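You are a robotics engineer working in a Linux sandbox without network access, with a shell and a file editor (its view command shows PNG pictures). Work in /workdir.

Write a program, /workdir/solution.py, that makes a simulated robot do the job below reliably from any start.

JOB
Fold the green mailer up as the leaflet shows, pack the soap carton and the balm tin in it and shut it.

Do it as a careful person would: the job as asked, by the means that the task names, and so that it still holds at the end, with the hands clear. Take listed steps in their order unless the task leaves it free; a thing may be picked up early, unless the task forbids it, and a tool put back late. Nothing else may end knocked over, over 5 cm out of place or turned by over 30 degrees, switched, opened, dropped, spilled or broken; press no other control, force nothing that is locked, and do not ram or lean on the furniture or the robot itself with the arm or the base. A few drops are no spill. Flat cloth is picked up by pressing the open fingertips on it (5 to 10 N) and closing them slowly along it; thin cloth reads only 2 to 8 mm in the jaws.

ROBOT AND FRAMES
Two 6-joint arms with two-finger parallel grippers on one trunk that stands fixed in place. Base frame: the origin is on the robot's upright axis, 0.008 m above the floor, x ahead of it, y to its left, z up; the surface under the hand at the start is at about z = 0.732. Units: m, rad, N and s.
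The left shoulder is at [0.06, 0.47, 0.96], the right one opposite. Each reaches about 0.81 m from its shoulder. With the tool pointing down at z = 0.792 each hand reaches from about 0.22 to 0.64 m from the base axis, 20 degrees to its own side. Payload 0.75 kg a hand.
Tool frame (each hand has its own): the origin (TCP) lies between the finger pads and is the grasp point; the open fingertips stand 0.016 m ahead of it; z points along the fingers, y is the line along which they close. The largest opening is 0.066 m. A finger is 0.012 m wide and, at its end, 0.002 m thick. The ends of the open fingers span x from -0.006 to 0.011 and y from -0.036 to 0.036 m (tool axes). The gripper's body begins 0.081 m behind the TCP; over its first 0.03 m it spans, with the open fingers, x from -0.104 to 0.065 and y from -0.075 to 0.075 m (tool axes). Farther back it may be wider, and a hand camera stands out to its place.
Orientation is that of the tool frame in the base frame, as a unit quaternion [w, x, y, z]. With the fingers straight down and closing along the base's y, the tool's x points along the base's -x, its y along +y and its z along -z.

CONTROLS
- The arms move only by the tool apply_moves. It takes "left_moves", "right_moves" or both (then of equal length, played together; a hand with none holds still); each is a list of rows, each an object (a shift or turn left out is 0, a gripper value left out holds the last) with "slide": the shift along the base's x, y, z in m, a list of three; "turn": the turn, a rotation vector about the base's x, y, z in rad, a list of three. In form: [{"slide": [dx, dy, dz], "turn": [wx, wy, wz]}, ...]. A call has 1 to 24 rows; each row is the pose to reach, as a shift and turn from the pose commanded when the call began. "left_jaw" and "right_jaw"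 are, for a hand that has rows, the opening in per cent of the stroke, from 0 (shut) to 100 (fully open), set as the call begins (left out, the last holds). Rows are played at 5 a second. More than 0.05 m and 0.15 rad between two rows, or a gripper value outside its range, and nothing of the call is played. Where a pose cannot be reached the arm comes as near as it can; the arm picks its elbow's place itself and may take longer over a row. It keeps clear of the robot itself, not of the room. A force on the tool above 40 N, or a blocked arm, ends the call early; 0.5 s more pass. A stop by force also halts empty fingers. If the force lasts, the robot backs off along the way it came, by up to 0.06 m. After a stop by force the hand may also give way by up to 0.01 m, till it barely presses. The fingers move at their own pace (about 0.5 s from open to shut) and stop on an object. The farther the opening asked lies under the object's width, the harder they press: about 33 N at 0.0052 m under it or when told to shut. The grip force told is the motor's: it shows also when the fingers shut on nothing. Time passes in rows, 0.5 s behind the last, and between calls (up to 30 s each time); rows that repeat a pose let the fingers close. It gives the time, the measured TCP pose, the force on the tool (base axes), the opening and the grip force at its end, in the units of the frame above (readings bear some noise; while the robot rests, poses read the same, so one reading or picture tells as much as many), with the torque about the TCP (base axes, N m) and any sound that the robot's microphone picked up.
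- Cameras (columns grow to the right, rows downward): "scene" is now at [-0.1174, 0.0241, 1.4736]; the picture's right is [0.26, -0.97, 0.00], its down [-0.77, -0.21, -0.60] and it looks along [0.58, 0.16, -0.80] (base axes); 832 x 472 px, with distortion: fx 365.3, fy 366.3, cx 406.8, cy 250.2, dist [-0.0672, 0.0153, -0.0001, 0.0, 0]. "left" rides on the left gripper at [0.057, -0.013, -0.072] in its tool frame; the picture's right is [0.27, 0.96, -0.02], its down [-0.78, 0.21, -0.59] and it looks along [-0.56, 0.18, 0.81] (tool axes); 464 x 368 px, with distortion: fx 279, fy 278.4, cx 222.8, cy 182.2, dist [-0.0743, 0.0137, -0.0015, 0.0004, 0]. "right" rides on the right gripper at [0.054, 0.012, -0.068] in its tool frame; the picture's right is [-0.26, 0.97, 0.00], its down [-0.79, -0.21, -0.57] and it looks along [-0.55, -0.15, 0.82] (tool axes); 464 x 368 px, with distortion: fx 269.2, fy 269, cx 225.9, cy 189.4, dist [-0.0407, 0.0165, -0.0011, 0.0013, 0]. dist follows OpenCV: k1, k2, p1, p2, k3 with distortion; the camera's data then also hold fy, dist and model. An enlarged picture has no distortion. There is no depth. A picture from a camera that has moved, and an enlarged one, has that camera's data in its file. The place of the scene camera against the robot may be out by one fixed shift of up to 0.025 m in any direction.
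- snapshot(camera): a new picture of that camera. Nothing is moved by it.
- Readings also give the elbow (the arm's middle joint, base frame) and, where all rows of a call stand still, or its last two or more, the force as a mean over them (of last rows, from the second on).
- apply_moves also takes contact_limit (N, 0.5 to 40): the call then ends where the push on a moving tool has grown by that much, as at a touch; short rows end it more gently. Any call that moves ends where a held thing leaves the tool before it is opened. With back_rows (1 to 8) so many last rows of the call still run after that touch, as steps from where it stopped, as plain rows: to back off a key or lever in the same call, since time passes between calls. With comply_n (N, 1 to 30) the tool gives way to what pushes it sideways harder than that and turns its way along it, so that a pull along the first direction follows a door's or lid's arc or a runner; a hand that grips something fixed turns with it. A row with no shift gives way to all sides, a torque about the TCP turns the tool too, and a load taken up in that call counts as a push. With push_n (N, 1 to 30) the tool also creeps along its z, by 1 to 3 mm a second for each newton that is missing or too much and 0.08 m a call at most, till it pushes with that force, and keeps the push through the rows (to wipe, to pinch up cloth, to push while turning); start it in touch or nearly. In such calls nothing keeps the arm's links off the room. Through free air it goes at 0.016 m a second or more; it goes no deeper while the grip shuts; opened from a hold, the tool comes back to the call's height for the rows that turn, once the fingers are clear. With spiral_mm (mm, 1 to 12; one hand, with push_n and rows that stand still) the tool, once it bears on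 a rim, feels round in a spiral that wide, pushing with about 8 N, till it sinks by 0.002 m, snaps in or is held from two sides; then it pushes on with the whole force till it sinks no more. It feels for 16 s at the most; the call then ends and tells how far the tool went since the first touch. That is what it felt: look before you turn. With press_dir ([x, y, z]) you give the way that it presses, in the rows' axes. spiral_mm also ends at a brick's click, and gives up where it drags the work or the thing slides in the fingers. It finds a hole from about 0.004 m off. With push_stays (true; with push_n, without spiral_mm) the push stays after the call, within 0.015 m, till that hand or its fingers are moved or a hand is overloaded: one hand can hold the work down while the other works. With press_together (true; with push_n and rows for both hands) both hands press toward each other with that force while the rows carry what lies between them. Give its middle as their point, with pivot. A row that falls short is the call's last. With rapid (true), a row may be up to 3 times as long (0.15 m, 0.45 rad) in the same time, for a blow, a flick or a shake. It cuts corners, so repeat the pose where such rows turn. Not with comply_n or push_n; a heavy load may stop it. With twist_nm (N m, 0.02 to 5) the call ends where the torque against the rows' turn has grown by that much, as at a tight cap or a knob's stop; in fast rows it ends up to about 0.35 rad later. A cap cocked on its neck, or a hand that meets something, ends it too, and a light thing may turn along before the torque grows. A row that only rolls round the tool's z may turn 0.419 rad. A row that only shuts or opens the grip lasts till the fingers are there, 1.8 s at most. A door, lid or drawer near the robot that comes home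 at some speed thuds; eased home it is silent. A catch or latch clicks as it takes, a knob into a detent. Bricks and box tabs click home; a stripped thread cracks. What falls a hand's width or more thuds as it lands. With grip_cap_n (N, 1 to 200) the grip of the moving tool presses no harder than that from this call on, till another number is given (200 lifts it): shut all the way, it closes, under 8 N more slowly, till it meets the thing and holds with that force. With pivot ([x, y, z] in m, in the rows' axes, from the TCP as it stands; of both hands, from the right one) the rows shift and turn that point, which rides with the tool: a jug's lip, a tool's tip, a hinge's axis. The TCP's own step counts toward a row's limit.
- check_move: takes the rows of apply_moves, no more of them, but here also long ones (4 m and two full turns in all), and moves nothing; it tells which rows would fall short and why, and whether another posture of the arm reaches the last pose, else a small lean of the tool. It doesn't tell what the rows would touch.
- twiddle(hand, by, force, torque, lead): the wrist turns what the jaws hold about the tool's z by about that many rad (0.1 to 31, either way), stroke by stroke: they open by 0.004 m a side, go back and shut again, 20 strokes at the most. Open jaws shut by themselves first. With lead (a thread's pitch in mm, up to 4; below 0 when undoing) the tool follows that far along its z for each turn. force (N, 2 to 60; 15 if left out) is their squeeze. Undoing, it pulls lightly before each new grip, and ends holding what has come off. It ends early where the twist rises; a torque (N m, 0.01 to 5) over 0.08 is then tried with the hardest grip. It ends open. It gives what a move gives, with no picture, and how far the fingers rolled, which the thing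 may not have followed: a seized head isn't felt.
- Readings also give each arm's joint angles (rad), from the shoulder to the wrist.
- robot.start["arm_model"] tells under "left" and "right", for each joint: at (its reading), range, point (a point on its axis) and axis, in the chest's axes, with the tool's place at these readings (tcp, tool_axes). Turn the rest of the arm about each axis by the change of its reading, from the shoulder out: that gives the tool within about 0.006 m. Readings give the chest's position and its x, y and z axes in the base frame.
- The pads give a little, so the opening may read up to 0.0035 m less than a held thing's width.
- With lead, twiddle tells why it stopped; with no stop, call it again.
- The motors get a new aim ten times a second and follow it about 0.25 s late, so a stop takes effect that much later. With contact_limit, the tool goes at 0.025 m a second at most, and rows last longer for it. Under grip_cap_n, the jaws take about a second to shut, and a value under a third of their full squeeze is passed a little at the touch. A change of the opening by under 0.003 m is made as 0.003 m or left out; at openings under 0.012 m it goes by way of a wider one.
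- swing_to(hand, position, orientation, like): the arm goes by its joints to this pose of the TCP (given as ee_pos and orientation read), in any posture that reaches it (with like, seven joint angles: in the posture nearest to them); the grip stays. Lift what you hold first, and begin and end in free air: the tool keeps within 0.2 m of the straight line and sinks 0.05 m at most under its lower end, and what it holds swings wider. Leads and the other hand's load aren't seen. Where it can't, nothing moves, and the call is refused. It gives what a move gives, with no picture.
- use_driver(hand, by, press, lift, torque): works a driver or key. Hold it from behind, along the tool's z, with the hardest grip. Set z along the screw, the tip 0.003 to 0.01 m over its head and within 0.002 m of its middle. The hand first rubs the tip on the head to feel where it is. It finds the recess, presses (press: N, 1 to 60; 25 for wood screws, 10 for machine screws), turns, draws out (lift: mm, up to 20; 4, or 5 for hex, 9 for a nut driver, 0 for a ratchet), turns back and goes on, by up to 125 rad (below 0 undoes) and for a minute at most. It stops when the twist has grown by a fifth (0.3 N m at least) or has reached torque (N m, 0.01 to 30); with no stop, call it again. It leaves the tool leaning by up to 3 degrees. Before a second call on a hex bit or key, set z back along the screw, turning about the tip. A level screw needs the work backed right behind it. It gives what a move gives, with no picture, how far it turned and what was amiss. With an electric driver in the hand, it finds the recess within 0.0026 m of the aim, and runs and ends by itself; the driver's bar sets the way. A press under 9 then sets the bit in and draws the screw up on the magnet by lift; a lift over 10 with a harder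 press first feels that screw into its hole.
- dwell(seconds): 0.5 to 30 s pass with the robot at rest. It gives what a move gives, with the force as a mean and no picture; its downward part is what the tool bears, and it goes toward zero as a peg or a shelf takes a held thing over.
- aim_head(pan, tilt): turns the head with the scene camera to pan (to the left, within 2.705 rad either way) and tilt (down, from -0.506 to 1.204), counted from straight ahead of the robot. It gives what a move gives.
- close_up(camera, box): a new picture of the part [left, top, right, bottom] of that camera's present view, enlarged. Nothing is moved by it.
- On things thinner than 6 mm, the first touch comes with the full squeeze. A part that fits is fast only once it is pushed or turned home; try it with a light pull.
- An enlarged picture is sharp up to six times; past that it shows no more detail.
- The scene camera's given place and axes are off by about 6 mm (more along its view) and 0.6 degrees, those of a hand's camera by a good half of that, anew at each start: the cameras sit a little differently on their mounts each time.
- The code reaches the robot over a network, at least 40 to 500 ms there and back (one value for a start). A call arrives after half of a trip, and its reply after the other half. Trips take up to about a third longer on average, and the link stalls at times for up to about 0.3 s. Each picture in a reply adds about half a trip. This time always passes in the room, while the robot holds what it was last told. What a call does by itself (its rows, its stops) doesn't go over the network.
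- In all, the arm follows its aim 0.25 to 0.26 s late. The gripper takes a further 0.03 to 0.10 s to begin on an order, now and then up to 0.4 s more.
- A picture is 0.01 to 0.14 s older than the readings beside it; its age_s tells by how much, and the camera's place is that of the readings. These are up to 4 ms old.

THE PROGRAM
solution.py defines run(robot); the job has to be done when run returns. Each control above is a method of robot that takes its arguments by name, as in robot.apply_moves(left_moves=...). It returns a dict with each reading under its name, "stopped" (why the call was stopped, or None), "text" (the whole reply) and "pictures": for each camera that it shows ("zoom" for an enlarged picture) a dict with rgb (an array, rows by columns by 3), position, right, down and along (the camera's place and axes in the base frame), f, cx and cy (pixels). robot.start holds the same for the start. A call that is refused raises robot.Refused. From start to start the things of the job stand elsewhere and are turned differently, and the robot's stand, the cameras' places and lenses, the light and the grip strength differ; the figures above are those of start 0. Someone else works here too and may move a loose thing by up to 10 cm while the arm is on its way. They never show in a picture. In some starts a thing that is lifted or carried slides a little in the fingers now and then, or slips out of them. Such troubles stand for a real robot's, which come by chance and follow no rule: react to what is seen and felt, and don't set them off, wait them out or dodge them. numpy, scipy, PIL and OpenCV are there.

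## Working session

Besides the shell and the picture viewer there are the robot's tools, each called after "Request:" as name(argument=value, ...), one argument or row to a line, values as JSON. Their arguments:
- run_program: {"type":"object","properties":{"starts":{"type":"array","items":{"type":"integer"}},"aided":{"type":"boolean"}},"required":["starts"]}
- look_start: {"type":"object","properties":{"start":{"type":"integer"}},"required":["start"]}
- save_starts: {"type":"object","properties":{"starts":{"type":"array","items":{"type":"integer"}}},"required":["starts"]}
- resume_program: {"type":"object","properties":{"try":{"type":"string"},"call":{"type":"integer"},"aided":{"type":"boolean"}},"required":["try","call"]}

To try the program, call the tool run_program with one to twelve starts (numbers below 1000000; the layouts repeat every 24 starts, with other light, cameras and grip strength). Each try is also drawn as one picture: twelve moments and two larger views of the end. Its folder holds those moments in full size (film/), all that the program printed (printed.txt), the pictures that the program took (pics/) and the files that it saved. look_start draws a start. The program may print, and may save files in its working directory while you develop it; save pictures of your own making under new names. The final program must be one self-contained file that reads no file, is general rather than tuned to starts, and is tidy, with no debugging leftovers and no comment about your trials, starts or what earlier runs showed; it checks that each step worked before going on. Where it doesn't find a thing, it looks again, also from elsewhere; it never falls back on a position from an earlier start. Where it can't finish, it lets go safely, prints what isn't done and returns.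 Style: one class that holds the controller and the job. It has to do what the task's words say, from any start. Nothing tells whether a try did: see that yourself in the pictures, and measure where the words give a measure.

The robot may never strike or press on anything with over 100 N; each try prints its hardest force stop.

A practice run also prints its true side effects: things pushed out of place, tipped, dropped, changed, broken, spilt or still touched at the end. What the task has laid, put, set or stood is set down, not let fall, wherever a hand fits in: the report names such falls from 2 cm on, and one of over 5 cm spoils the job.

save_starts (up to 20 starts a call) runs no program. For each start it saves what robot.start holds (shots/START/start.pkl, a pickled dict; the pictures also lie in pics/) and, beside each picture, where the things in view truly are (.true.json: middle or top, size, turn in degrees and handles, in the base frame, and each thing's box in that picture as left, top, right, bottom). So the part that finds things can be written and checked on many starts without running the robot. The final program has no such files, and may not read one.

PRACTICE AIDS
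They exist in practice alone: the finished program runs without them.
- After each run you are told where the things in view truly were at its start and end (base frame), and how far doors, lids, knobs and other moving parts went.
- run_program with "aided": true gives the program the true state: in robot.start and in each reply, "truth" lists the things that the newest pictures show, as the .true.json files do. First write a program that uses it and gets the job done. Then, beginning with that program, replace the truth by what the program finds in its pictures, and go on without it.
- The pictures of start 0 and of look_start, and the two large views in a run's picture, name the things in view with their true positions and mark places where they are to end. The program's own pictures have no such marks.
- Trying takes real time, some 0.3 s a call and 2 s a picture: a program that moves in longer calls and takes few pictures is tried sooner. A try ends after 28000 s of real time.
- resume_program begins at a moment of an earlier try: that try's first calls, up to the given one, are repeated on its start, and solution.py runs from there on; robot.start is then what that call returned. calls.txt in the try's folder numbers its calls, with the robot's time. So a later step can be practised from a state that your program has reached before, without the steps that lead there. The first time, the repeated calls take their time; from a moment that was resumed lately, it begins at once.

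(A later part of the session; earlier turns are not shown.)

```bash
cd /workdir && ./rs 103 20; n=$(grep '===== fold_ear_right_front' runs/103_start21/log.txt | cut -d' ' -f1); ./lg 103_21 $((n+8)) $((n+30)) 170; grep -E ' fit |handfit|NOFIT' runs/103_start21/log.txt | head -24 | cut -c1-80
```

```text
## runs/103_start21 210 ===== fold_ear_right_front
227 hand !NOFIT 16/23 [0. 0. 0.]
235 hand !NOFIT 0/0 [0. 0. 0.]
235  !refused apply_moves None row 2 steps farther than a row can; nothing moved
237  !tight take rq5 -0.14
237  ! Could not lock the right side: row 2 steps farther than a row can; nothing moved
267  ! Could not lock the right side: left hand out of reach
298 hand !NOFIT 0/0 [0. 0. 0.]
298  !refused apply_moves None row 3 steps farther than a row can; nothing moved
300  !tight take rq5 -0.12
300  ! Could not lock the right side: row 3 steps farther than a row can; nothing moved
326  ! Could not lock the right side: left hand out of reach
## runs/103_start45 255 ===== fold_right_side
254 lock_side !heard: click, click
218 lift_side r 255,2,86 e0,2,-4 F-7,8,-9 w0.0 g26 M365,185,-89,t0 LbE=84 LfE=94 Lo=9 RfE=89 Ro=46 b=63 f=90
219 fit 158/180 367,185,740,-90 off -2,-0,1,1 t0 f=90 b=62 tuck=20 LfE=95 LbE=84 Lo=0(#9) RfE=93 RbE=96 Ro=47
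220 swing r 444,-43,224 e-1,1,0 F-1,1,-8 w0.0 g26 M365,185,-89,t0 LbE=84 LfE=94 Lo=9 RbE=89 RfE=89 Ro=46 b=63 f=90
221 bend l -40,-57,40 e1,3,0 F0,3,-7 w1.9 g33 M366,184,-90,t0 LbE=84 LfE=94 Lo=9 RbE=89 RfE=89 Ro=46 b=63 f=90
222 carry l -39,-57,41 e1,3,0 F-6,-4,7 w1.9 g33 M334,112,-88,t0 LbE=84 LfE=94 Lo=9 RbE=89 RfE=89 Ro=46 b=63 f=90
223 jaws l -38,-56,41 e2,4,1 F2,1,1 w34.9 g0 M334,112,-88,t0 LbE=84 LfE=94 Lo=9 RbE=89 RfE=89 Ro=46 b=63 f=84
224 withdraw l -89,-57,114 e3,2,2 F1,0,-7 w34.9 g0 M334,112,-88,t0 LbE=84 LfE=94 Lo=9 RbE=89 RfE=89 b=63 f=84 tuck=21
225 swing l -90,59,122 e2,0,0 F-7,-8,0 w39.9 g0 M334,112,-88,t0 LbE=84 LfE=94 Lo=9 RbE=89 b=63 f=84 tuck=21
226 fit 145/185 336,112,740,-89 off -2,0,1,1 t0 f=83 b=80(#63) lid=15(#-0) tuck=19 LfE=95 LbE=86 Lo=0(#9) RfE=88 RbE=99(#89) Ro=47
227 hand!NOFIT 16/23 [0. 0. 0.]
228 take l -92,29,81 e-1,-1,-1 F9,8,-5 w39.9 g0 M334,112,-88,t0 LbE=84 LfE=94 Lo=9 RbE=89 RfE=89 b=63 f=84 tuck=21
229 take l -89,41,44 e2,1,0 F-6,-5,4 w39.9 g0 M334,112,-88,t0 LbE=84 LfE=94 Lo=9 RbE=89 RfE=89 b=63 f=84 tuck=21
230 jaws l -89,42,43 e2,2,0 F-6,-6,4 w1.9 g33 M335,112,-88,t0 LbE=90 LfE=94 Lo=9 RbE=89 RfE=89 b=63 f=84 tuck=21
231 bend l -91,38,41 e1,3,0 F7,6,3 w1.9 g33 M339,112,-86,t0 LbE=88 LfE=94 Lo=9 RbE=89 RfE=89 b=71 f=84 tuck=21
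233 swing r 169,34,166 e-1,-1,-2 F-1,4,3 w43.7 g0 M339,112,-86,t0 LbE=88 LfE=94 Lo=9 b=71 f=84
234 fit 128/136 340,110,740,-87 off -1,2,1,1 t0 f=83 b=107(#71) lid=19(#-0) tuck=12 LfE=93 LbE=88 Lo=0(#9) RfE=87 RbE=99 Ro=47
235 hand!NOFIT 0/0 [0. 0. 0.]
235 !refused apply_moves None row 2 steps farther than a row can; nothing moved
237 take r 169,24,166 e0,0,0 F2,-4,1 w43.7 g0 M339,112,-86,t0 LbE=88 LfE=94 Lo=9 b=71 f=84
237 !tight take rq5 -0.14
237 ! Could not lock the right side: row 2 steps farther than a row can; nothing moved
238 relax l -87,38,43 e4,2,2 F-1,-1,-5 w1.9 g33 M342,107,-86,t1 LbE=87 LfE=94 Lo=9 b=71 f=84
239 relax r 169,24,166 e0,0,0 F2,-4,0 w43.7 g0 M343,107,-86,t1 LbE=87 LfE=94 Lo=9 b=71 f=84
240 withdraw r 212,21,184 e-1,0,-2 F-4,8,-8 w43.7 g0 M343,107,-86,t1 LbE=87 LfE=94 Lo=9 b=71 f=84
3 fit 233/234 320,115,740,-64 off 10,-2,1,-0 t0 
4 fit 231/237 319,114,740,-64 off 11,-1,1,-0 t0 
5 fit 229/237 319,113,741,-64 off 11,-0,1,-0 t0 
6 handfit 193/194 [ -0.8 -11.9   3.8]
7 fit 229/237 328,112,742,-64 off 2,1,-0,-0 t0 
8 handfit 71/72 [ 4.4 -1.7 -0.4]
10 fit 215/222 329,112,741,-64 off 1,1,0,-0 t0 
11 handfit 158/160 [-1.8 -3.4 -1.6]
13 fit 193/201 332,114,743,-64 off -2,-1,-1,-0 t0 
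14 handfit 99/102 [-0.4 -0.5 -0.4]
17 fit 212/221 333,114,742,-64 off -3,-1,-1,-0 t0 
18 handfit 116/116 [-0.  -0.7 -0.4]
21 fit 210/218 332,114,742,-64 off -2,-1,-0,-0 t0 
22 handfit 158/162 [0.6 1.6 1.1]
24 fit 217/227 331,113,741,-64 off -1,0,0,-0 t0 
25 handfit 143/144 [-1.   0.3 -0. ]
27 fit 174/179 331,112,741,-64 off -1,1,0,0 t0 
28 handfit 113/113 [ 0.9 -0.8 -0.7]
31 fit 230/238 330,113,741,-64 off -0,0,0,0 t0 
32 handfit 43/43 [-2.1 -0.3 -2.8]
44 fit 224/232 330,112,741,-64 off -1,1,1,0 t0 tuck=27
45 handfit 43/43 [-0.1 -0.1 -0.4]
57 fit 214/219 329,112,741,-65 off -1,1,1,-0 t0 tuck=45
58 handfit 42/42 [-0.1  0.2 -0.2]
```

```bash
cd /workdir && wc -l src/*.py && cat mk mkfinal && cat src/a_model.py
```

```text
  342 src/a_model.py
  330 src/b_core.py
  365 src/c_job.py
  244 src/d_job.py
  139 src/z_dev.py
 1420 total
#!/bin/bash
# mk JOB [RUN MARK]
cd /workdir
cat src/a_model.py src/b_core.py src/c_job.py src/d_job.py src/z_dev.py jobs/$1.py > solution.py
if [ -n "$2" ]; then d=runs/${2/_/_start}; echo "SAVED='$(cat $d/mark_$3.txt)'" >> solution.py; echo "$(basename $d) call $(grep "===== $3\$" $d/log.txt | tail -1| cut -d' ' -f1)"; else echo "SAVED=None" >> solution.py; fi
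echo "FROM='$3'" >> solution.py
python3 -m py_compile solution.py; rm -rf __pycache__
#!/bin/bash
cd /workdir
{ cat src/a_model.py src/b_core.py src/c_job.py src/d_job.py; printf '\n\ndef run(robot):\n    MailerPacker(robot).work()\n'; } > solution.py
python3 -m py_compile solution.py; rm -rf __pycache__; wc -l solution.py
"""Folds the green mailer, packs the soap carton and the balm tin in it and shuts it.

Lengths are in mm, folds and slopes in degrees, forces in N. The mailer's own axes: X to its right, Y toward its lid,
Z up, from the middle of its base. A pose is the TCP's place, its axes and the force with which it presses.
"""
import re
from contextlib import suppress
from functools import partial
from itertools import product

import cv2
import numpy as np
from scipy.spatial.transform import Rotation

rad = np.radians
X, Y, Z = np.eye(3)
SIDE = {'left': -1, 'right': 1}
OTHER = {'left': 'right', 'right': 'left'}

# The mailer, what goes into it, and where the hands reach it best (x, y and turn in the base frame).
OUTWARD = {'front': -Y, 'back': Y}
FOOT = {wall: 56.5 * out + 1.5 * Z for wall, out in OUTWARD.items()}
LID_HINGE = 56.5 * Y + 64.6 * Z
LOCKED = {'front ear': 90, 'back ear': 90, 'outer': 90, 'top': 81, 'inner': 99}
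LOCKED_THICKNESS = 9.3
SOAP, TIN = 'soap carton', 'balm tin'
BERTH = {SOAP: -30 * X, TIN: 31 * X}
NOMINAL_TABLE_HEIGHT = 732
NEAR = 290, 238, -84
WORKPLACE = {'left': (365, 228, -95), 'right': (362, 185, -90)}
CLOSING_PLACE = 342, 108, -92

# The robot: its arms, the give of their joints, and the shape of a hand in the tool's axes.
SHOULDER = {'left': np.array([60., 470, 960]), 'right': np.array([60., -470, 960])}
DECK = 170, 833
UPPER_ARM, FOREARM, HAND = np.array([59.55, 0, 300]), 300., 199.8
TOOL_AXES = np.array([[0., 0, 1], [0, 1, 0], [-1, 0, 0]])
JOINT_LOW = np.array([-3.0, -1.78, .3, -3.0, .2, -3.0])
JOINT_HIGH = np.array([3.0, 1.19, 3.05, 3.0, 2.15, 3.0])
STICTION = np.array([2, 11, 7.5, 2.5, 3.6, 3.5]) / 1e3
SAG = np.array([0, 30, 36, 38, 20, 0]) / 1e6
STIFFNESS = np.array([120, 265, 250, 130, 170, 20]) * 1e3
DOWNWARD = np.c_[-X, Y, -Z]
STROKE, EMPTY = 66., .8
FINGERTIP = np.array([4., 0, 16])
FINGER_EDGES = np.array([[(14.4, 13.3, -9), (9.1, 3.1, 16)], [(8.1, .2, 16), (.6, .2, 16)],
                         [(-.4, .2, 16), (-9.4, 2.7, -9)]])
HULL = np.array([((-5, 12), (-30, 30), (0, 16)), ((-12, 15), (-40, 40), (-34, 0)), ((-25, 27), (-60, 60), (-74, -34)),
                 ((-25, 20), (-75, 75), (-99, -74)), ((45, 65), (-22, 22), (-92, -72)),
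                 ((-108, -62), (-23, 23), (-144, -99)), ((-62, 25), (-35, 35), (-224, -97))], float)
HULL_POINTS = np.array([point for box in HULL
                        for point in product(*(np.linspace(a, b, 2 + int(b - a) // 40) for a, b in box))])

# Parts of the estimated state: the mailer's place and turn, its creases, and the errors of cameras and arms.
POSE, FOLDS, SCENE = np.arange(4), np.arange(4, 20), np.arange(20, 26)
MOUNT = {'left': np.arange(26, 32), 'right': np.arange(32, 38)}
ARM = {'left': np.arange(38, 60), 'right': np.arange(60, 82)}


def require(condition, trouble):
    if not condition:
        raise RuntimeError(trouble)


def rot(vector):
    """The matrix of a rotation vector."""
    return cv2.Rodrigues(np.array(vector, float))[0]


def rotvec(matrix):
    return Rotation.from_matrix(matrix).as_rotvec()


def unit(v):
    return v / np.linalg.norm(v, axis=-1, keepdims=True)


def toward(a, b, degrees):
    """The direction a turned toward the direction b."""
    return a * np.cos(rad(degrees)) + b * np.sin(rad(degrees))


def behind(pose, distance):
    """The pose drawn back along the fingers."""
    return pose[0] - distance * pose[1][:, 2], pose[1], 0 * Z


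def forward(hand, q):
    """Place and axes of the TCP at the joint angles q, and the Jacobian."""
    R, p, axes, points = np.eye(3), SHOULDER[hand], [], []
    for angle, axis, link in zip(q - [0, 0, np.pi / 2, 0, 0, 0], (Z, Y, Y, X, Y, X),
                                 (0 * X, UPPER_ARM, FOREARM * X, 0 * X, 0 * X, HAND * X)):
        axes.append(R @ axis)
        points.append(p)
        R = R @ rot(axis * angle)
        p = p + R @ link
    return p, R @ TOOL_AXES, np.c_[np.cross(axes, p - points), axes].T


def inverse(hand, p, R):
    """The joint angles that give the TCP this place and these axes."""
    wrist = p - R[:, 2] * HAND - SHOULDER[hand]
    span, upper, bend = np.linalg.norm(wrist), np.linalg.norm(UPPER_ARM), np.arctan2(UPPER_ARM[0], UPPER_ARM[2])
    pan = np.arctan2(wrist[1], wrist[0])
    rise = np.arccos(min(1, (upper ** 2 + span ** 2 - FOREARM ** 2) / (2 * upper * span)))
    lift = np.arccos(wrist[2] / span) - bend - rise
    elbow = bend + np.arccos(min(1, (span ** 2 - upper ** 2 - FOREARM ** 2) / (2 * upper * FOREARM)))
    M = (rot(Z * pan) @ rot(Y * (lift + elbow - np.pi / 2))).T @ R @ TOOL_AXES.T
    return np.array([pan, lift, elbow, np.arctan2(M[1, 0], -M[2, 0]), np.arccos(np.clip(M[0, 0], -1, 1)),
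                     np.arctan2(M[0, 1], M[0, 2])])


def slack(q):
    """How far the joints stay from their ends."""
    return np.minimum(q - JOINT_LOW, JOINT_HIGH - q).min()


def error_modes(hand, p, R):
    """How the tool shifts and turns with local play, joint offsets, sag and the arm's seat on the trunk."""
    J = forward(hand, inverse(hand, p, R))[2]
    seat = np.eye(6)
    seat[:3, 3:] = np.cross(np.eye(3), p - SHOULDER[hand]).T
    return np.c_[np.diag([1.5] * 3 + [.005] * 3), J * [.015, .015, .015, .04, .03, .04],
                 (J * J[2])[:, 1:5] * 2e-5, seat * ([4] * 3 + [.012] * 3)]


def die_cut():
    """The panels of the flat blank: parent, a point on the crease, the crease's axis, outline."""
    def whole(half):
        return half + [(-x, y) for x, y in half[::-1] if x]
    panels = {
        'base': (None, (0, 0), X, whole([(93.2, -58), (93.2, 58)])),
        'front': ('base', (0, -56.5), -X, whole(
            [(0, -109), (5.5, -110.5), (9.5, -114.5), (11, -120), (91.5, -120), (91.5, -56.5)])),
        'back': ('base', (0, 56.5), X, whole([(91.5, 56.5), (91.5, 119.8)])),
        'lid': ('back', (0, 119.6), X, whole([(83.3, 119.6), (83.3, 229.5)])),
        'tuck': ('lid', (0, 229.5), X, whole(
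            [(78, 229.5), (78, 262), (76.3, 271), (71.2, 279.2), (63, 284.3), (54, 286)]))}
    ear = [(90, 59), (139, 59), (143.8, 63.5), (143.8, 101.5), (119, 115.5), (90, 117.3)]
    wing = [(81.8, 122), (91, 124), (104, 130), (116, 140), (127, 153.5), (137, 168), (137, 203.5), (81.8, 222.9)]
    for side, s in SIDE.items():
        for name, parent, crease, outline in (
                ('front ear', 'front', 90, [(x, -y) for x, y in ear[::-1]]),
                ('back ear', 'back', 90, ear),
                ('wing', 'lid', 81.8, wing),
                ('outer', 'base', 93.2, [(93.2, -58.2), (157.7, -58.2), (157.7, 58.2), (93.2, 58.2)]),
                ('top', side + ' outer', 156.2, [(156.2, -54), (163.1, -54), (163.1, 54), (156.2, 54)]),
                ('inner', side + ' top', 163.1, [(163.1, -54), (225.7, -51), (225.7, 51), (163.1, 54)])):
            panels[f'{side} {name}'] = (parent, (s * crease, 0), -s * Y, [(s * x, y) for x, y in outline[::s]])
    return {name: (parent, np.array([*point, 0.]), axis, np.array(outline, float))
            for name, (parent, point, axis, outline) in panels.items()}


def rim_samples(step=6):
    """Points along the panels' outlines: their panel, place and direction, and whether they lie on a cut edge."""
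    rows = []
    for k, (name, (_, _, _, outline)) in enumerate(PANELS.items()):
        creases = [panel[1:3] for other, panel in PANELS.items() if panel[0] and name in (other, panel[0])]
        corners = np.c_[outline, np.zeros(len(outline))]
        for a, b in zip(corners, np.roll(corners, -1, 0)):
            n = int(np.linalg.norm(b - a) / step + .3)
            cut = all(np.abs(np.cross([a - point, b - point], axis)).max() > 2 for point, axis in creases)
            rows += [(k, *(a + (b - a) * (i + .5) / n), *unit(b - a), cut) for i in range(n)]
    rows = np.array(rows)
    return rows[:, 0].astype(int), rows[:, 1:4], rows[:, 4:7], rows[:, 7] > 0


PANELS = die_cut()
NAMES = list(PANELS)
CREASE = dict(zip(NAMES[1:], FOLDS))
RIM_PANEL, RIM, RIM_ALONG, RIM_CUT = rim_samples()
CORNERS = np.array([np.pad(panel[3], ((0, 12 - len(panel[3])), (0, 0)), 'edge') for panel in PANELS.values()])
STENCIL = np.array([cv2.fillPoly(np.zeros((700, 700), np.uint8), [np.int32((panel[3] + 350) * 16)], 1, shift=4)
                    for panel in PANELS.values()], bool)


def panel_frames(pose, folds):
    """For each panel the turn and shift that take it from the flat blank to where it is."""
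    frames = {'base': (rot(Z * rad(pose[3])), pose[:3] + 1.5 * Z)}
    for name, angle in zip(CREASE, folds):
        parent, point, axis, _ = PANELS[name]
        R, t = frames[parent]
        turned = R @ rot(axis * rad(angle))
        frames[name] = turned, t + (R - turned) @ point
    return [np.array(part) for part in zip(*frames.values())]


def cast(frames, eye, rays):
    """The panel that each ray meets first, or -1."""
    R, t = frames
    start = np.einsum('kj,kji->ki', eye - t, R)[:, None]
    way = rays @ R
    depth = -start[..., 2] / (way[..., 2] + 1e-12)
    spot = np.clip(start + depth[..., None] * way + 350.5, 0, 699).astype(int)
    hit = STENCIL[np.arange(len(R))[:, None], spot[..., 1], spot[..., 0]] & (depth > 0)
    return np.where(hit.any(0), np.where(hit, depth, np.inf).argmin(0), -1)


def project(pic, points):
    """Pixels of points given in the camera's axes."""
    x, y = (points[..., i] / np.maximum(points[..., 2], 1) for i in (0, 1))
    k1, k2, p1, p2, _ = pic.get('dist', [0] * 5)
    r = x * x + y * y
    s = 1 + k1 * r + k2 * r * r
    x, y = x * s + 2 * p1 * x * y + p2 * (r + 2 * x * x), y * s + p1 * (r + 2 * y * y) + 2 * p2 * x * y
    pixels = np.stack([pic['f'] * x + pic['cx'], pic.get('fy', pic['f']) * y + pic['cy']], -1)
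    return np.where(r[..., None] < 3, pixels, -1e3)


def unproject(pic, pixels):
    """The rays through pixels, in the camera's axes."""
    lens = np.array([[pic['f'], 0, pic['cx']], [0, pic.get('fy', pic['f']), pic['cy']], [0, 0, 1]])
    distortion = np.array(pic.get('dist', [0] * 5), float)
    flat = cv2.undistortPoints(np.array(pixels, float).reshape(-1, 1, 2), lens, distortion)
    return np.c_[flat[:, 0], np.ones(len(flat))]


def sample(image, pixels):
    pixels = pixels.astype(np.float32)
    return cv2.remap(image, pixels[..., 0], pixels[..., 1], cv2.INTER_LINEAR)


def blur(image, sigma):
    return cv2.GaussianBlur(image.astype(np.float32), (2 * int(2.5 * sigma) + 1,) * 2, sigma)


def smooth(pic):
    return blur(pic['rgb'], .8)


def card_score(rgb):
    """1 on green card, -1 on anything else that is bright, 0 on the dark robot."""
    red, green, blue = np.moveaxis(rgb, -1, 0)
    card = (green > 1.12 * red + 4) & (green > blue + 3)
    return np.where(card, 1, np.where(rgb.max(-1) > 90, -1, 0)).astype(np.float32)


def peak(score, slope, steps):
    """Where along each row the slope is steepest among the places that the score allows."""
    best = np.clip(score.argmax(1), 1, len(steps) - 2)
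    a, b, c = (slope[np.arange(len(best)), best + i] for i in (-1, 0, 1))
    return steps[best] + (steps[1] - steps[0]) * np.clip((a - c) / (2 * np.minimum(a - 2 * b + c, -1e-6)), -1, 1)


def rim_points(frames, eye, which=slice(None)):
    """Points of the panels' outlines on the faces turned to the eye, and which faces these are."""
    R, t = (part[RIM_PANEL[which]] for part in frames)
    points = np.einsum('nij,nj->ni', R, RIM[which]) + t
    face = np.sign(((eye - points) * R[:, :, 2]).sum(1))[:, None]
    return points + 1.5 * R[:, :, 2] * face, face


def rim_in_view(pic, frames, eye, axes):
    """The rim samples that the camera sees: their numbers, pixels, and the outline's outward normal per mm of rim."""
    points, face = rim_points(frames, eye)
    R = frames[0][RIM_PANEL]
    along = np.einsum('nij,nj->ni', R, RIM_ALONG)
    pixels = project(pic, (points - eye) @ axes)
    normal = (project(pic, (points + along - eye) @ axes) - pixels)[:, ::-1] * [-1, 1] * face
    inside = points - 1.5 * R[:, :, 2] * face + 3 * np.cross(R[:, :, 2], along)
    k = np.flatnonzero((pixels > 4).all(1) & (pixels + 5 < pic['rgb'].shape[1::-1]).all(1)
                       & ((points - eye) @ axes[:, 2] > 30) & (cast(frames, eye, inside - eye) == RIM_PANEL))
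    return k, pixels[k], normal[k]


def likeness(pic, eye, axes):
    """A function that scores a state of the mailer by the green that it covers and the lines that it explains."""
    shrink = min(1, 600 / pic['f'])
    rgb = cv2.resize(smooth(pic), None, fx=shrink, fy=shrink, interpolation=cv2.INTER_AREA)
    card, light = card_score(rgb), np.log(rgb + 15)
    redness, square = light[..., 0] - light[..., 1], np.ones((5, 5))
    lines = sum((across + 1j * down) ** 2 for down, across in map(np.gradient, (redness, .5 * light[..., 1])))
    lines *= cv2.dilate(np.float32(card > 0), square) / (np.abs(lines) + .05 ** 2)
    lines = blur(lines.real, 1.3) + 1j * blur(lines.imag, 1.3)
    around = cv2.morphologyEx(redness, cv2.MORPH_OPEN, square)
    slits = np.clip(5 * (redness - around) - .4, 0, 1) * (around < -.15)
    cuts = blur(slits - .12 * cv2.erode(np.float32(card > 0), square), 1.8)

    def score(state):
        R, t = frames = panel_frames(state[POSE], state[FOLDS])
        covered, crowd = np.zeros((2, *card.shape), np.float32)
        for outline in project(pic, (np.einsum('kij,knj->kni', R[:, :, :2], CORNERS) + t[:, None] - eye) @ axes):
            cv2.fillPoly(covered, [np.int32(outline * shrink * 16)], 1, shift=4)
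        k, pixels, normal = rim_in_view(pic, frames, eye, axes)
        (u, v), normal = np.int32(pixels * shrink + .5).T, 6 * shrink * normal @ [1, -1j]
        length = np.abs(normal)
        np.add.at(crowd, (v, u), length)
        evidence = 7 * (lines[v, u] * normal ** 2 / length).real + 14 * cuts[v, u] * RIM_CUT[k] * length
        return (card * covered).sum() + (evidence / np.maximum(1, 6 * blur(crowd, 2.5)[v, u])).sum()
    return score


def find_edges(pic, frames, eye, axes, reach):
    """Rim samples where the green is seen to end, with that pixel and the outline's normal there."""
    k, pixels, normal = rim_in_view(pic, frames, eye, axes)
    if not len(k):
        return k, pixels, normal
    scale = np.maximum(1, pic['f'] / ((rim_points(frames, eye, k)[0] - eye) @ axes[:, 2]))[:, None]
    normal = unit(normal)
    within, beyond = (cast(frames, eye, unproject(pic, pixels + gap * scale * normal) @ axes.T) for gap in (-3, 4.5))
    steps = np.arange(-reach - 5, reach + 5.1, .5)
    rgb = sample(smooth(pic), pixels[:, None] + steps[:, None] * normal[:, None])
    green, card = rgb[..., 1] - rgb[..., 0], card_score(rgb)
    drop = green[:, 8:-12] - green[:, 12:-8]
    ends = (card[:, 4:-16] > 0) & ((card[:, 14:-6] < 0) | (card[:, 20:] < 0))
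    score = np.where(ends, drop, 0) * (1 - .3 * np.abs(steps[10:-10]) / reach)
    seen = pixels + peak(score, drop, steps[10:-10])[:, None] * normal
    good = (score.max(1) > 8) & (within == RIM_PANEL[k]) & (RIM_CUT[k] | (beyond < 0))
    return k[good], seen[good], (normal / scale)[good]


def label_shapes(name):
    """The white parts of an item's top, a pixel to the mm, in several sizes and turns."""
    y, x = np.mgrid[-52:53, -52:53]
    if name == TIN:
        return [(np.clip(radius - np.hypot(x, y), 0, 1), np.arange(0, 360, 20)) for radius in range(17, 26)]
    shapes = []
    for turn, size in product(range(0, 180, 3), (.93, 1.02)):
        along, across = np.abs(toward(x, y, turn)), np.abs(toward(y, -x, turn))
        inside = np.minimum(40 * size - along, 7.5 * size - np.abs(across - 18 * size))
        shapes.append((np.clip(inside, 0, 1), [turn, turn + 180]))
    return shapes


def match_label(rgb, name):
    """Where a top view best shows the outline of an item's label: the score, the pixel and the possible turns."""
    slope = np.gradient(np.log(blur(rgb.min(2), 1) + 25)) * (cv2.erode(rgb.max(2), np.ones((9, 9))) > 0)
    slope /= np.hypot(*slope) + .025
    inward = -np.gradient(slope[0], axis=0) - np.gradient(slope[1], axis=1)
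    purple = np.pad(np.log(blur(rgb, 2) + 25) @ [0, -1, 1], 52)
    slope, found = np.pad(slope[0] + 1j * slope[1], 52), []
    for shape, turns in label_shapes(name):
        u, v = cv2.minMaxLoc(cv2.filter2D(inward, -1, shape))[3]
        window, rim = np.s_[v:v + 105, u:u + 105], np.dstack(np.gradient(blur(shape, 1))) @ [1, -1j]
        agreement = slope[window] * rim
        score = (np.abs(agreement) * np.exp(-8 * np.angle(agreement) ** 2)).sum() / np.abs(rim).sum()
        if name == SOAP and purple[window][42:63, 42:63].max() < np.average(purple[window], weights=shape) + .05:
            score *= .7
        found.append((score, (u, v), turns))
    return max(found, key=lambda match: match[0])
```

```bash
cd /workdir && cat src/b_core.py
```

```text
class MailerPacker:
    """Keeps one estimate of the mailer and of the robot's own errors, and works from it."""

    def __init__(self, robot):
        self.robot = robot
        self.reading = robot.start
        self.state = np.zeros(82)
        self.state[POSE] = 0, 0, NOMINAL_TABLE_HEIGHT, 0
        self.cov = np.diag(np.r_[100, 100, 15, 30, [.1] * 16, [15] * 3, [.012] * 3,
                                 ([2.5, 2.5, 3.5] + [.005] * 3) * 2, [1] * 44] ** 2.)
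        self.scene = robot.start['pictures']['scene']
        self.doubt, self.loose, self.holds, self.clicks = np.zeros(82), set(), {}, 0
        self.goal, self.command, self.joints, self.drift = {}, {}, {}, {}
        self.trim = {hand: np.zeros(6) for hand in SIDE}
        self.resume(SIDE)

    # Estimate

    def read_pose(self, hand):
        return (np.array(self.reading[hand + '_ee_pos']) * 1000,
                Rotation.from_quat(np.roll(self.reading[hand + '_orientation'], -1)).as_matrix())

    def true_pose(self, hand):
        """The reading, put right by the estimated errors of the arm."""
        p, R = self.read_pose(hand)
        error = error_modes(hand, p, R) @ self.state[ARM[hand]]
        return p + error[:3], rot(error[3:]) @ R

    def lag(self, hand):
        """How far the hand is from where it was sent."""
        return np.linalg.norm(self.true_pose(hand)[0] - self.goal[hand][0])

    def opening(self, hand):
        return self.reading[hand + '_gripper_width'] * 1000

    def fold(self, name):
        return self.state[CREASE[name]]

    def box_axes(self):
        return rot(Z * rad(self.state[3]))

    def world(self, point):
        return self.state[:3] + self.box_axes() @ point

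    def local(self, point):
        return (point - self.state[:3]) @ self.box_axes()

    def outline(self):
        return rim_points(panel_frames(self.state[POSE], self.state[FOLDS]), Z)[0]

    def panel(self, name, point, state=None):
        """Where a point of the flat blank now is in the mailer's frame, and its panel's axes."""
        folds = (self.state if state is None else state)[FOLDS]
        R, t = (part[NAMES.index(name)] for part in panel_frames(np.zeros(4), folds))
        return R @ point + t, R

    def view(self, camera, pic):
        """A picture, its camera's place and axes as a function of the state, and the parts of the state in that."""
        eye, axes = np.array(pic['position']) * 1000, np.c_[pic['right'], pic['down'], pic['along']]
        if camera == 'scene':
            return pic, lambda x: (eye + x[SCENE[:3]], rot(x[SCENE[3:]]) @ axes), SCENE
        p, R = self.read_pose(camera)
        modes = error_modes(camera, p, R)

        def place(x):
            error, mount = modes @ x[ARM[camera]], x[MOUNT[camera]]
            tool = rot(error[3:]) @ R
            return p + error[:3] + tool @ ((eye - p) @ R + mount[:3]), tool @ rot(mount[3:]) @ R.T @ axes
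        return pic, place, np.r_[MOUNT[camera], ARM[camera]]

    def picture(self, camera):
        return self.view(camera, self.robot.snapshot(camera=camera)['pictures'][camera])

    def close_up(self, points, margin):
        """An enlarged view of these points with the scene camera."""
        eye, axes = self.view('scene', self.scene)[1](self.state)
        pixels = project(self.scene, (points - eye) @ axes)
        size = self.scene['rgb'].shape[1::-1]
        box = np.r_[np.clip(pixels.min(0) - margin, 0, size), np.clip(pixels.max(0) + margin, 0, size)]
        return self.view('scene', self.robot.close_up(camera='scene', box=box.astype(int).tolist())['pictures']['zoom'])

    def update(self, match, parts, reaches):
        """Robust iterated Kalman update; match(reach) seeks edges and gives their misfit as a function of the state."""
        prior, known = self.state.copy(), np.linalg.inv(self.cov)
        for reach in reaches:
            misfit = match(reach)
            start, r = self.state.copy(), misfit(self.state)
            J = np.zeros((len(r), len(start)))
            for i in parts:
                J[:, i] = (misfit(start + 1e-5 * np.eye(len(start))[i]) - r) / 1e-5
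            for scale in np.linspace(reach / 3, reach / 6, 5):
                weight = 1 / (1 + ((r + J @ (self.state - start)) / scale) ** 2) / (reach / 3) ** 2
                total = known + (J.T * weight) @ J
                self.state = start - np.linalg.solve(total, (J.T * weight) @ r + known @ (start - prior))
        self.cov = np.linalg.inv(total)
        return np.abs(misfit(self.state)) < 1.2

    def fit_fingers(self, hand, pic):
        """Finds how the hand's camera sits on its mount from the open fingers' outlines."""
        p, R = self.read_pose(hand)
        eye, axes = (np.array(pic['position']) * 1000 - p) @ R, R.T @ np.c_[pic['right'], pic['down'], pic['along']]
        edges = FINGER_EDGES + Y * self.opening(hand) / 2
        edges = np.r_[edges, edges[:, ::-1] * [1, -1, 1]]
        along = np.repeat(edges[:, 1] - edges[:, 0], 8, 0)
        points = np.repeat(edges[:, 0], 8, 0) + along * np.tile(np.linspace(.12, .88, 8), len(edges))[:, None]

        def pixels(x, points):
            return project(pic, (points - eye - x[MOUNT[hand][:3]]) @ rot(x[MOUNT[hand][3:]]) @ axes)

        def match(reach):
            at = pixels(self.state, points)
            normal = unit((pixels(self.state, points + .01 * along) - at)[:, ::-1] * [-1, 1])
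            steps = np.arange(-reach - 1, reach + 1.1, .5)
            light = sample(smooth(pic).max(2), at[:, None] + steps[:, None] * normal[:, None])
            rise = light[:, 4:] - light[:, :-4]
            darkest = np.minimum.accumulate(light[:, ::-1], 1)[:, :3:-1]
            seen = at + peak(rise / (40 + darkest), rise, steps[2:-2])[:, None] * normal
            return lambda x: ((pixels(x, points) - seen) * normal).sum(1)
        return self.update(match, MOUNT[hand], (25, 20, 10, 5, 3)).mean() > .7

    def fit_mailer(self, view, reaches):
        """Fits the state to the mailer's edges in a picture, unless too few of them agree."""
        pic, place, parts = view

        def match(reach):
            frames = panel_frames(self.state[POSE], self.state[FOLDS])
            k, seen, normal = find_edges(pic, frames, *place(self.state), reach)

            def misfit(x):
                eye, axes = place(x)
                points = rim_points(panel_frames(x[POSE], x[FOLDS]), eye, k)[0]
                return ((project(pic, (points - eye) @ axes) - seen) * normal).sum(1)
            return misfit
        before = self.state, self.cov
        fits = self.update(match, [*POSE, *self.loose, *parts], reaches)
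        if fits.sum() < max(25, .55 * len(fits)):
            self.state, self.cov = before
            return False
        return True

    def seek_mailer(self, spread):
        """Searches the table for the place where the mailer, folded as it is, covers the most green."""
        self.scene, place, _ = view = self.picture('scene')
        eye, axes = place(self.state)
        score = card_score(smooth(self.scene))
        R, t = panel_frames(np.zeros(4), self.state[FOLDS])
        k, y, x = np.nonzero(STENCIL[:, 14::16, 14::16])
        points = np.einsum('nij,nj->ni', R[k], np.c_[x * 16 - 336, y * 16 - 336, 0 * k]) + t[k]
        turns = self.state[3] + np.arange(-spread, spread + 1, 8)
        spots = np.array([(x, y, self.state[2]) for x in range(150, 620, 12) for y in range(-250, 480, 12)])
        placed = (spots[:, None] + points @ rot(Z * rad(turn)).T for turn in turns)
        sums = np.array([sample(score, project(self.scene, (cloud - eye) @ axes)).sum(1) for cloud in placed])
        turn, spot = np.unravel_index(sums.argmax(), sums.shape)
        self.state[POSE] = *spots[spot], turns[turn]
        self.cov[POSE, POSE] += np.square([30, 30, 0, 15])
        self.fit_mailer(view, (12, 8, 5, 3))
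        self.look()

    def find_mailer(self, spread):
        """Seeks the mailer; where it is not seen, the head turns to look elsewhere."""
        for pan in (.6, -.2, .2):
            with suppress(RuntimeError, self.robot.Refused):
                return self.seek_mailer(spread)
            self.call(self.robot.aim_head, pan=pan, tilt=.92)
            self.cov[SCENE, SCENE] += np.square([3] * 3 + [.005] * 3)
        self.seek_mailer(spread)

    def scan_mailer(self, view):
        """Tries each uncertain part of the state over its range and keeps what best explains the picture."""
        picture, expected = likeness(view[0], *view[1](self.state)), self.state.copy()
        parts = np.flatnonzero(self.doubt)

        def score(x):
            return picture(x) - 40 * np.square((x - expected)[parts] / self.doubt[parts]).sum()

        def climb(x):
            for which, wide in ((parts[:3], True), (parts, True), (parts[:3], False), (parts, True), (parts, False)):
                for i in which:
                    step = 2 if i == POSE[3] else 4
                    tries = np.tile(x, (61 if wide else 5, 1))
                    tries[:, i] += step * (np.arange(-30, 31) if wide else np.arange(-2, 3) / 3)
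                    x = max(tries[np.abs(tries[:, i] - expected[i]) < 3 * self.doubt[i]], key=score)
            return x
        self.state = climb(expected)
        if picture(expected) < .9 * picture(self.state):
            others = [climb(expected + lean * np.minimum(self.doubt, 12)) for lean in (-1, 1)]
            self.state = max(self.state, *others, key=score)

    def expect(self, folds, doubt=10):
        """Notes what a step should have done to the creases; those beyond doubt are locked."""
        for name, angle in folds.items():
            self.state[CREASE[name]], self.doubt[CREASE[name]] = angle, doubt
            (self.loose.add if doubt else self.loose.discard)(CREASE[name])

    def look(self, hand=None, reach=20):
        """Finds the mailer anew with the scene camera, and then how a hand stands to it."""
        expected = self.state
        self.doubt[POSE] = 13, 13, 0, 4
        for i in self.loose:
            self.doubt[i] = max(self.doubt[i], 8)
        for _ in range(5):
            before = self.state[POSE]
            view = self.close_up(self.outline(), 25)
            self.scan_mailer(view)
            if (np.abs(self.state[POSE] - before) <= 2 * self.doubt[POSE]).all():
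                break
        self.cov += np.diag(np.minimum(self.doubt, 5) ** 2)
        if not self.fit_mailer(view, (5, 4, 3)):
            self.state = expected
            raise RuntimeError('the mailer is not where it should be')
        self.doubt[:] = 0
        if hand:
            self.cov[ARM[hand][:6], ARM[hand][:6]] += .3 ** 2
            self.fit_mailer(self.picture(hand), np.geomspace(reach, 3, 6).round())

    # Motion

    def call(self, control, **arguments):
        """Uses a control that gives readings, and counts the clicks heard meanwhile."""
        self.reading = control(**arguments)
        self.clicks += ''.join(re.findall('heard.*', self.reading['text'])).count('click')

    def at(self, point, pointing, closing, finger=0., force=(0, 0, 0)):
        """The pose that puts the fingertips (or the one at tool y = finger) at a point of the mailer's frame."""
        z = unit(pointing)
        y = unit(closing - z * (z @ closing))
        R = self.box_axes() @ np.c_[np.cross(y, z), y, z]
        return self.world(point) - R @ (FINGERTIP + finger * Y), R, self.box_axes() @ force

    def posture(self, hand, p, R):
        """The joint readings at which the tool truly has this pose."""
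        error = np.zeros(6)
        for _ in range(2):
            error = error_modes(hand, p - error[:3], rot(-error[3:]) @ R) @ self.state[ARM[hand]]
        return inverse(hand, p - error[:3], rot(-error[3:]) @ R)

    def order(self, hand, p, R, force):
        """The command that brings the soft joints to this pose and presses there with this force."""
        q = self.posture(hand, p, R)
        J = forward(hand, q)[2]
        q = q + self.trim[hand] + force @ J[:3] / STIFFNESS
        self.drift[hand] = np.clip(self.drift[hand] + (q - self.joints[hand]) / .003, -1, 1)
        self.joints[hand] = q
        return forward(hand, np.clip(q + STICTION * self.drift[hand] + SAG * J[2], -JOINT_HIGH, JOINT_HIGH))[:2]

    def resume(self, hands):
        """Takes up these hands where they stand."""
        for hand in hands:
            self.goal[hand] = *self.true_pose(hand), np.zeros(3)
            self.joints[hand], self.drift[hand] = inverse(hand, *self.read_pose(hand)) + self.trim[hand], np.zeros(6)
            self.command[hand] = self.order(hand, *self.goal[hand])
        for _ in range(3):
            if all(map(self.anchor, SIDE)):
                break

    def anchor(self, hand):
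        """Gives an arm its command outright, as any stop resets it; tells whether that went without a new stop."""
        p, R = self.command[hand]
        try:
            self.call(self.robot.swing_to, hand=hand, like=self.reading[hand + '_joint angles'],
                      position=(p / 1000).tolist(), orientation=np.roll(Rotation.from_matrix(R).as_quat(), 1).tolist())
        except self.robot.Refused:
            self.command[hand] = self.read_pose(hand)
            return True
        return not self.reading['stopped']

    def move(self, ways, speed=120., jaws=None, **options):
        """Takes each hand through its poses, in step with the other."""
        rows, rates = [{hand: self.goal[hand] for hand in ways}], [speed, min(.6, speed / 120), 25]
        for poses in zip(*ways.values()):
            legs = {hand: (start, (p - start[0], rotvec(R @ start[1].T), force - start[2]))
                    for (hand, start), (p, R, force) in zip(rows[-1].items(), poses)}
            n = 1 + int(5 * max((np.linalg.norm(leg, axis=1) / rates).max() for _, leg in legs.values()))
            rows += [{hand: (p + s * shift, rot(s * turn) @ R, force + s * push)
                      for hand, ((p, R, force), (shift, turn, push)) in legs.items()} for s in np.arange(1, n + 1) / n]
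        del rows[0]
        while rows:
            for hand in ways:
                (p0, R0), orders = self.command[hand], [self.order(hand, *row[hand]) for row in rows[:24]]
                options[hand + '_moves'] = [{'slide': ((p - p0) / 1000).tolist(), 'turn': rotvec(R @ R0.T).tolist()}
                                            for p, R in orders]
                self.command[hand], self.goal[hand] = orders[-1], rows[:24][-1][hand]
                if jaws is not None:
                    options[hand + '_jaw'] = 100 * jaws / STROKE
            try:
                self.call(self.robot.apply_moves, **options)
                stop = self.reading['stopped'] or ''.join(re.findall('.*out of reach', self.reading['text']))
            except self.robot.Refused as refusal:
                stop = str(refusal)
            if stop:
                self.resume(ways)
                require('left the tool' in stop, stop)
                rest = rows[int(re.search(r'row (\d+)', stop)[1]) - 1:]
                return self.move({hand: [row[hand] for row in rest] for hand in ways}, speed=speed, **options)
            del rows[:24]

    def go(self, hand, *way, **options):
        self.move({hand: way or [self.goal[hand]]}, **options)

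    def settle(self, hand, *way, **options):
        """Moves through free air and trims out what the joints lag behind."""
        self.go(hand, *way, **options)
        self.trim[hand] += .8 * (self.posture(hand, *self.goal[hand][:2]) - inverse(hand, *self.read_pose(hand)))

    def room(self, hand, poses):
        """How far the hand at each of these poses stays from the mailer and from the other hand."""
        p, R, _ = self.goal[OTHER[hand]]
        things = np.r_[self.outline()[::2], HULL_POINTS @ R.T + p]
        points = np.array([(things - p) @ R for p, R, _ in poses])[:, :, None]
        return np.linalg.norm(points - np.clip(points, HULL[..., 0], HULL[..., 1]), axis=3).min((1, 2))

    def swing(self, hand, pose, **options):
        """Goes to a pose by the joints, rising first and sinking last where something is in the way."""
        def joints(rises):
            corners = zip([self.goal[hand]] * 2 + [pose] * 2, (0, *rises, 0))
            ends = [inverse(hand, p + rise * Z, R) for (p, R, _), rise in corners]
            legs = [np.linspace(a, b, int(np.abs(b - a).max() / .08 + .9), False) for a, b in zip(ends, ends[1:])]
            return np.vstack(legs + ends[3:])

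        def cost(rises):
            way = joints(rises)
            lack = np.maximum(0, 25 - self.room(hand, [forward(hand, q) for q in way]))
            return lack @ lack + sum(rises) - 1e6 * min(0, slack(way))
        way = joints(min(product((0, 60, 130), repeat=2), key=cost))
        self.settle(hand, *[(*forward(hand, q)[:2], 0 * Z) for q in way], speed=160, **options)

    def shifted(self, hand, shift):
        """The hand's pose, shifted along the mailer's axes."""
        return self.goal[hand][0] + self.box_axes() @ shift, self.goal[hand][1], 0 * Z
```

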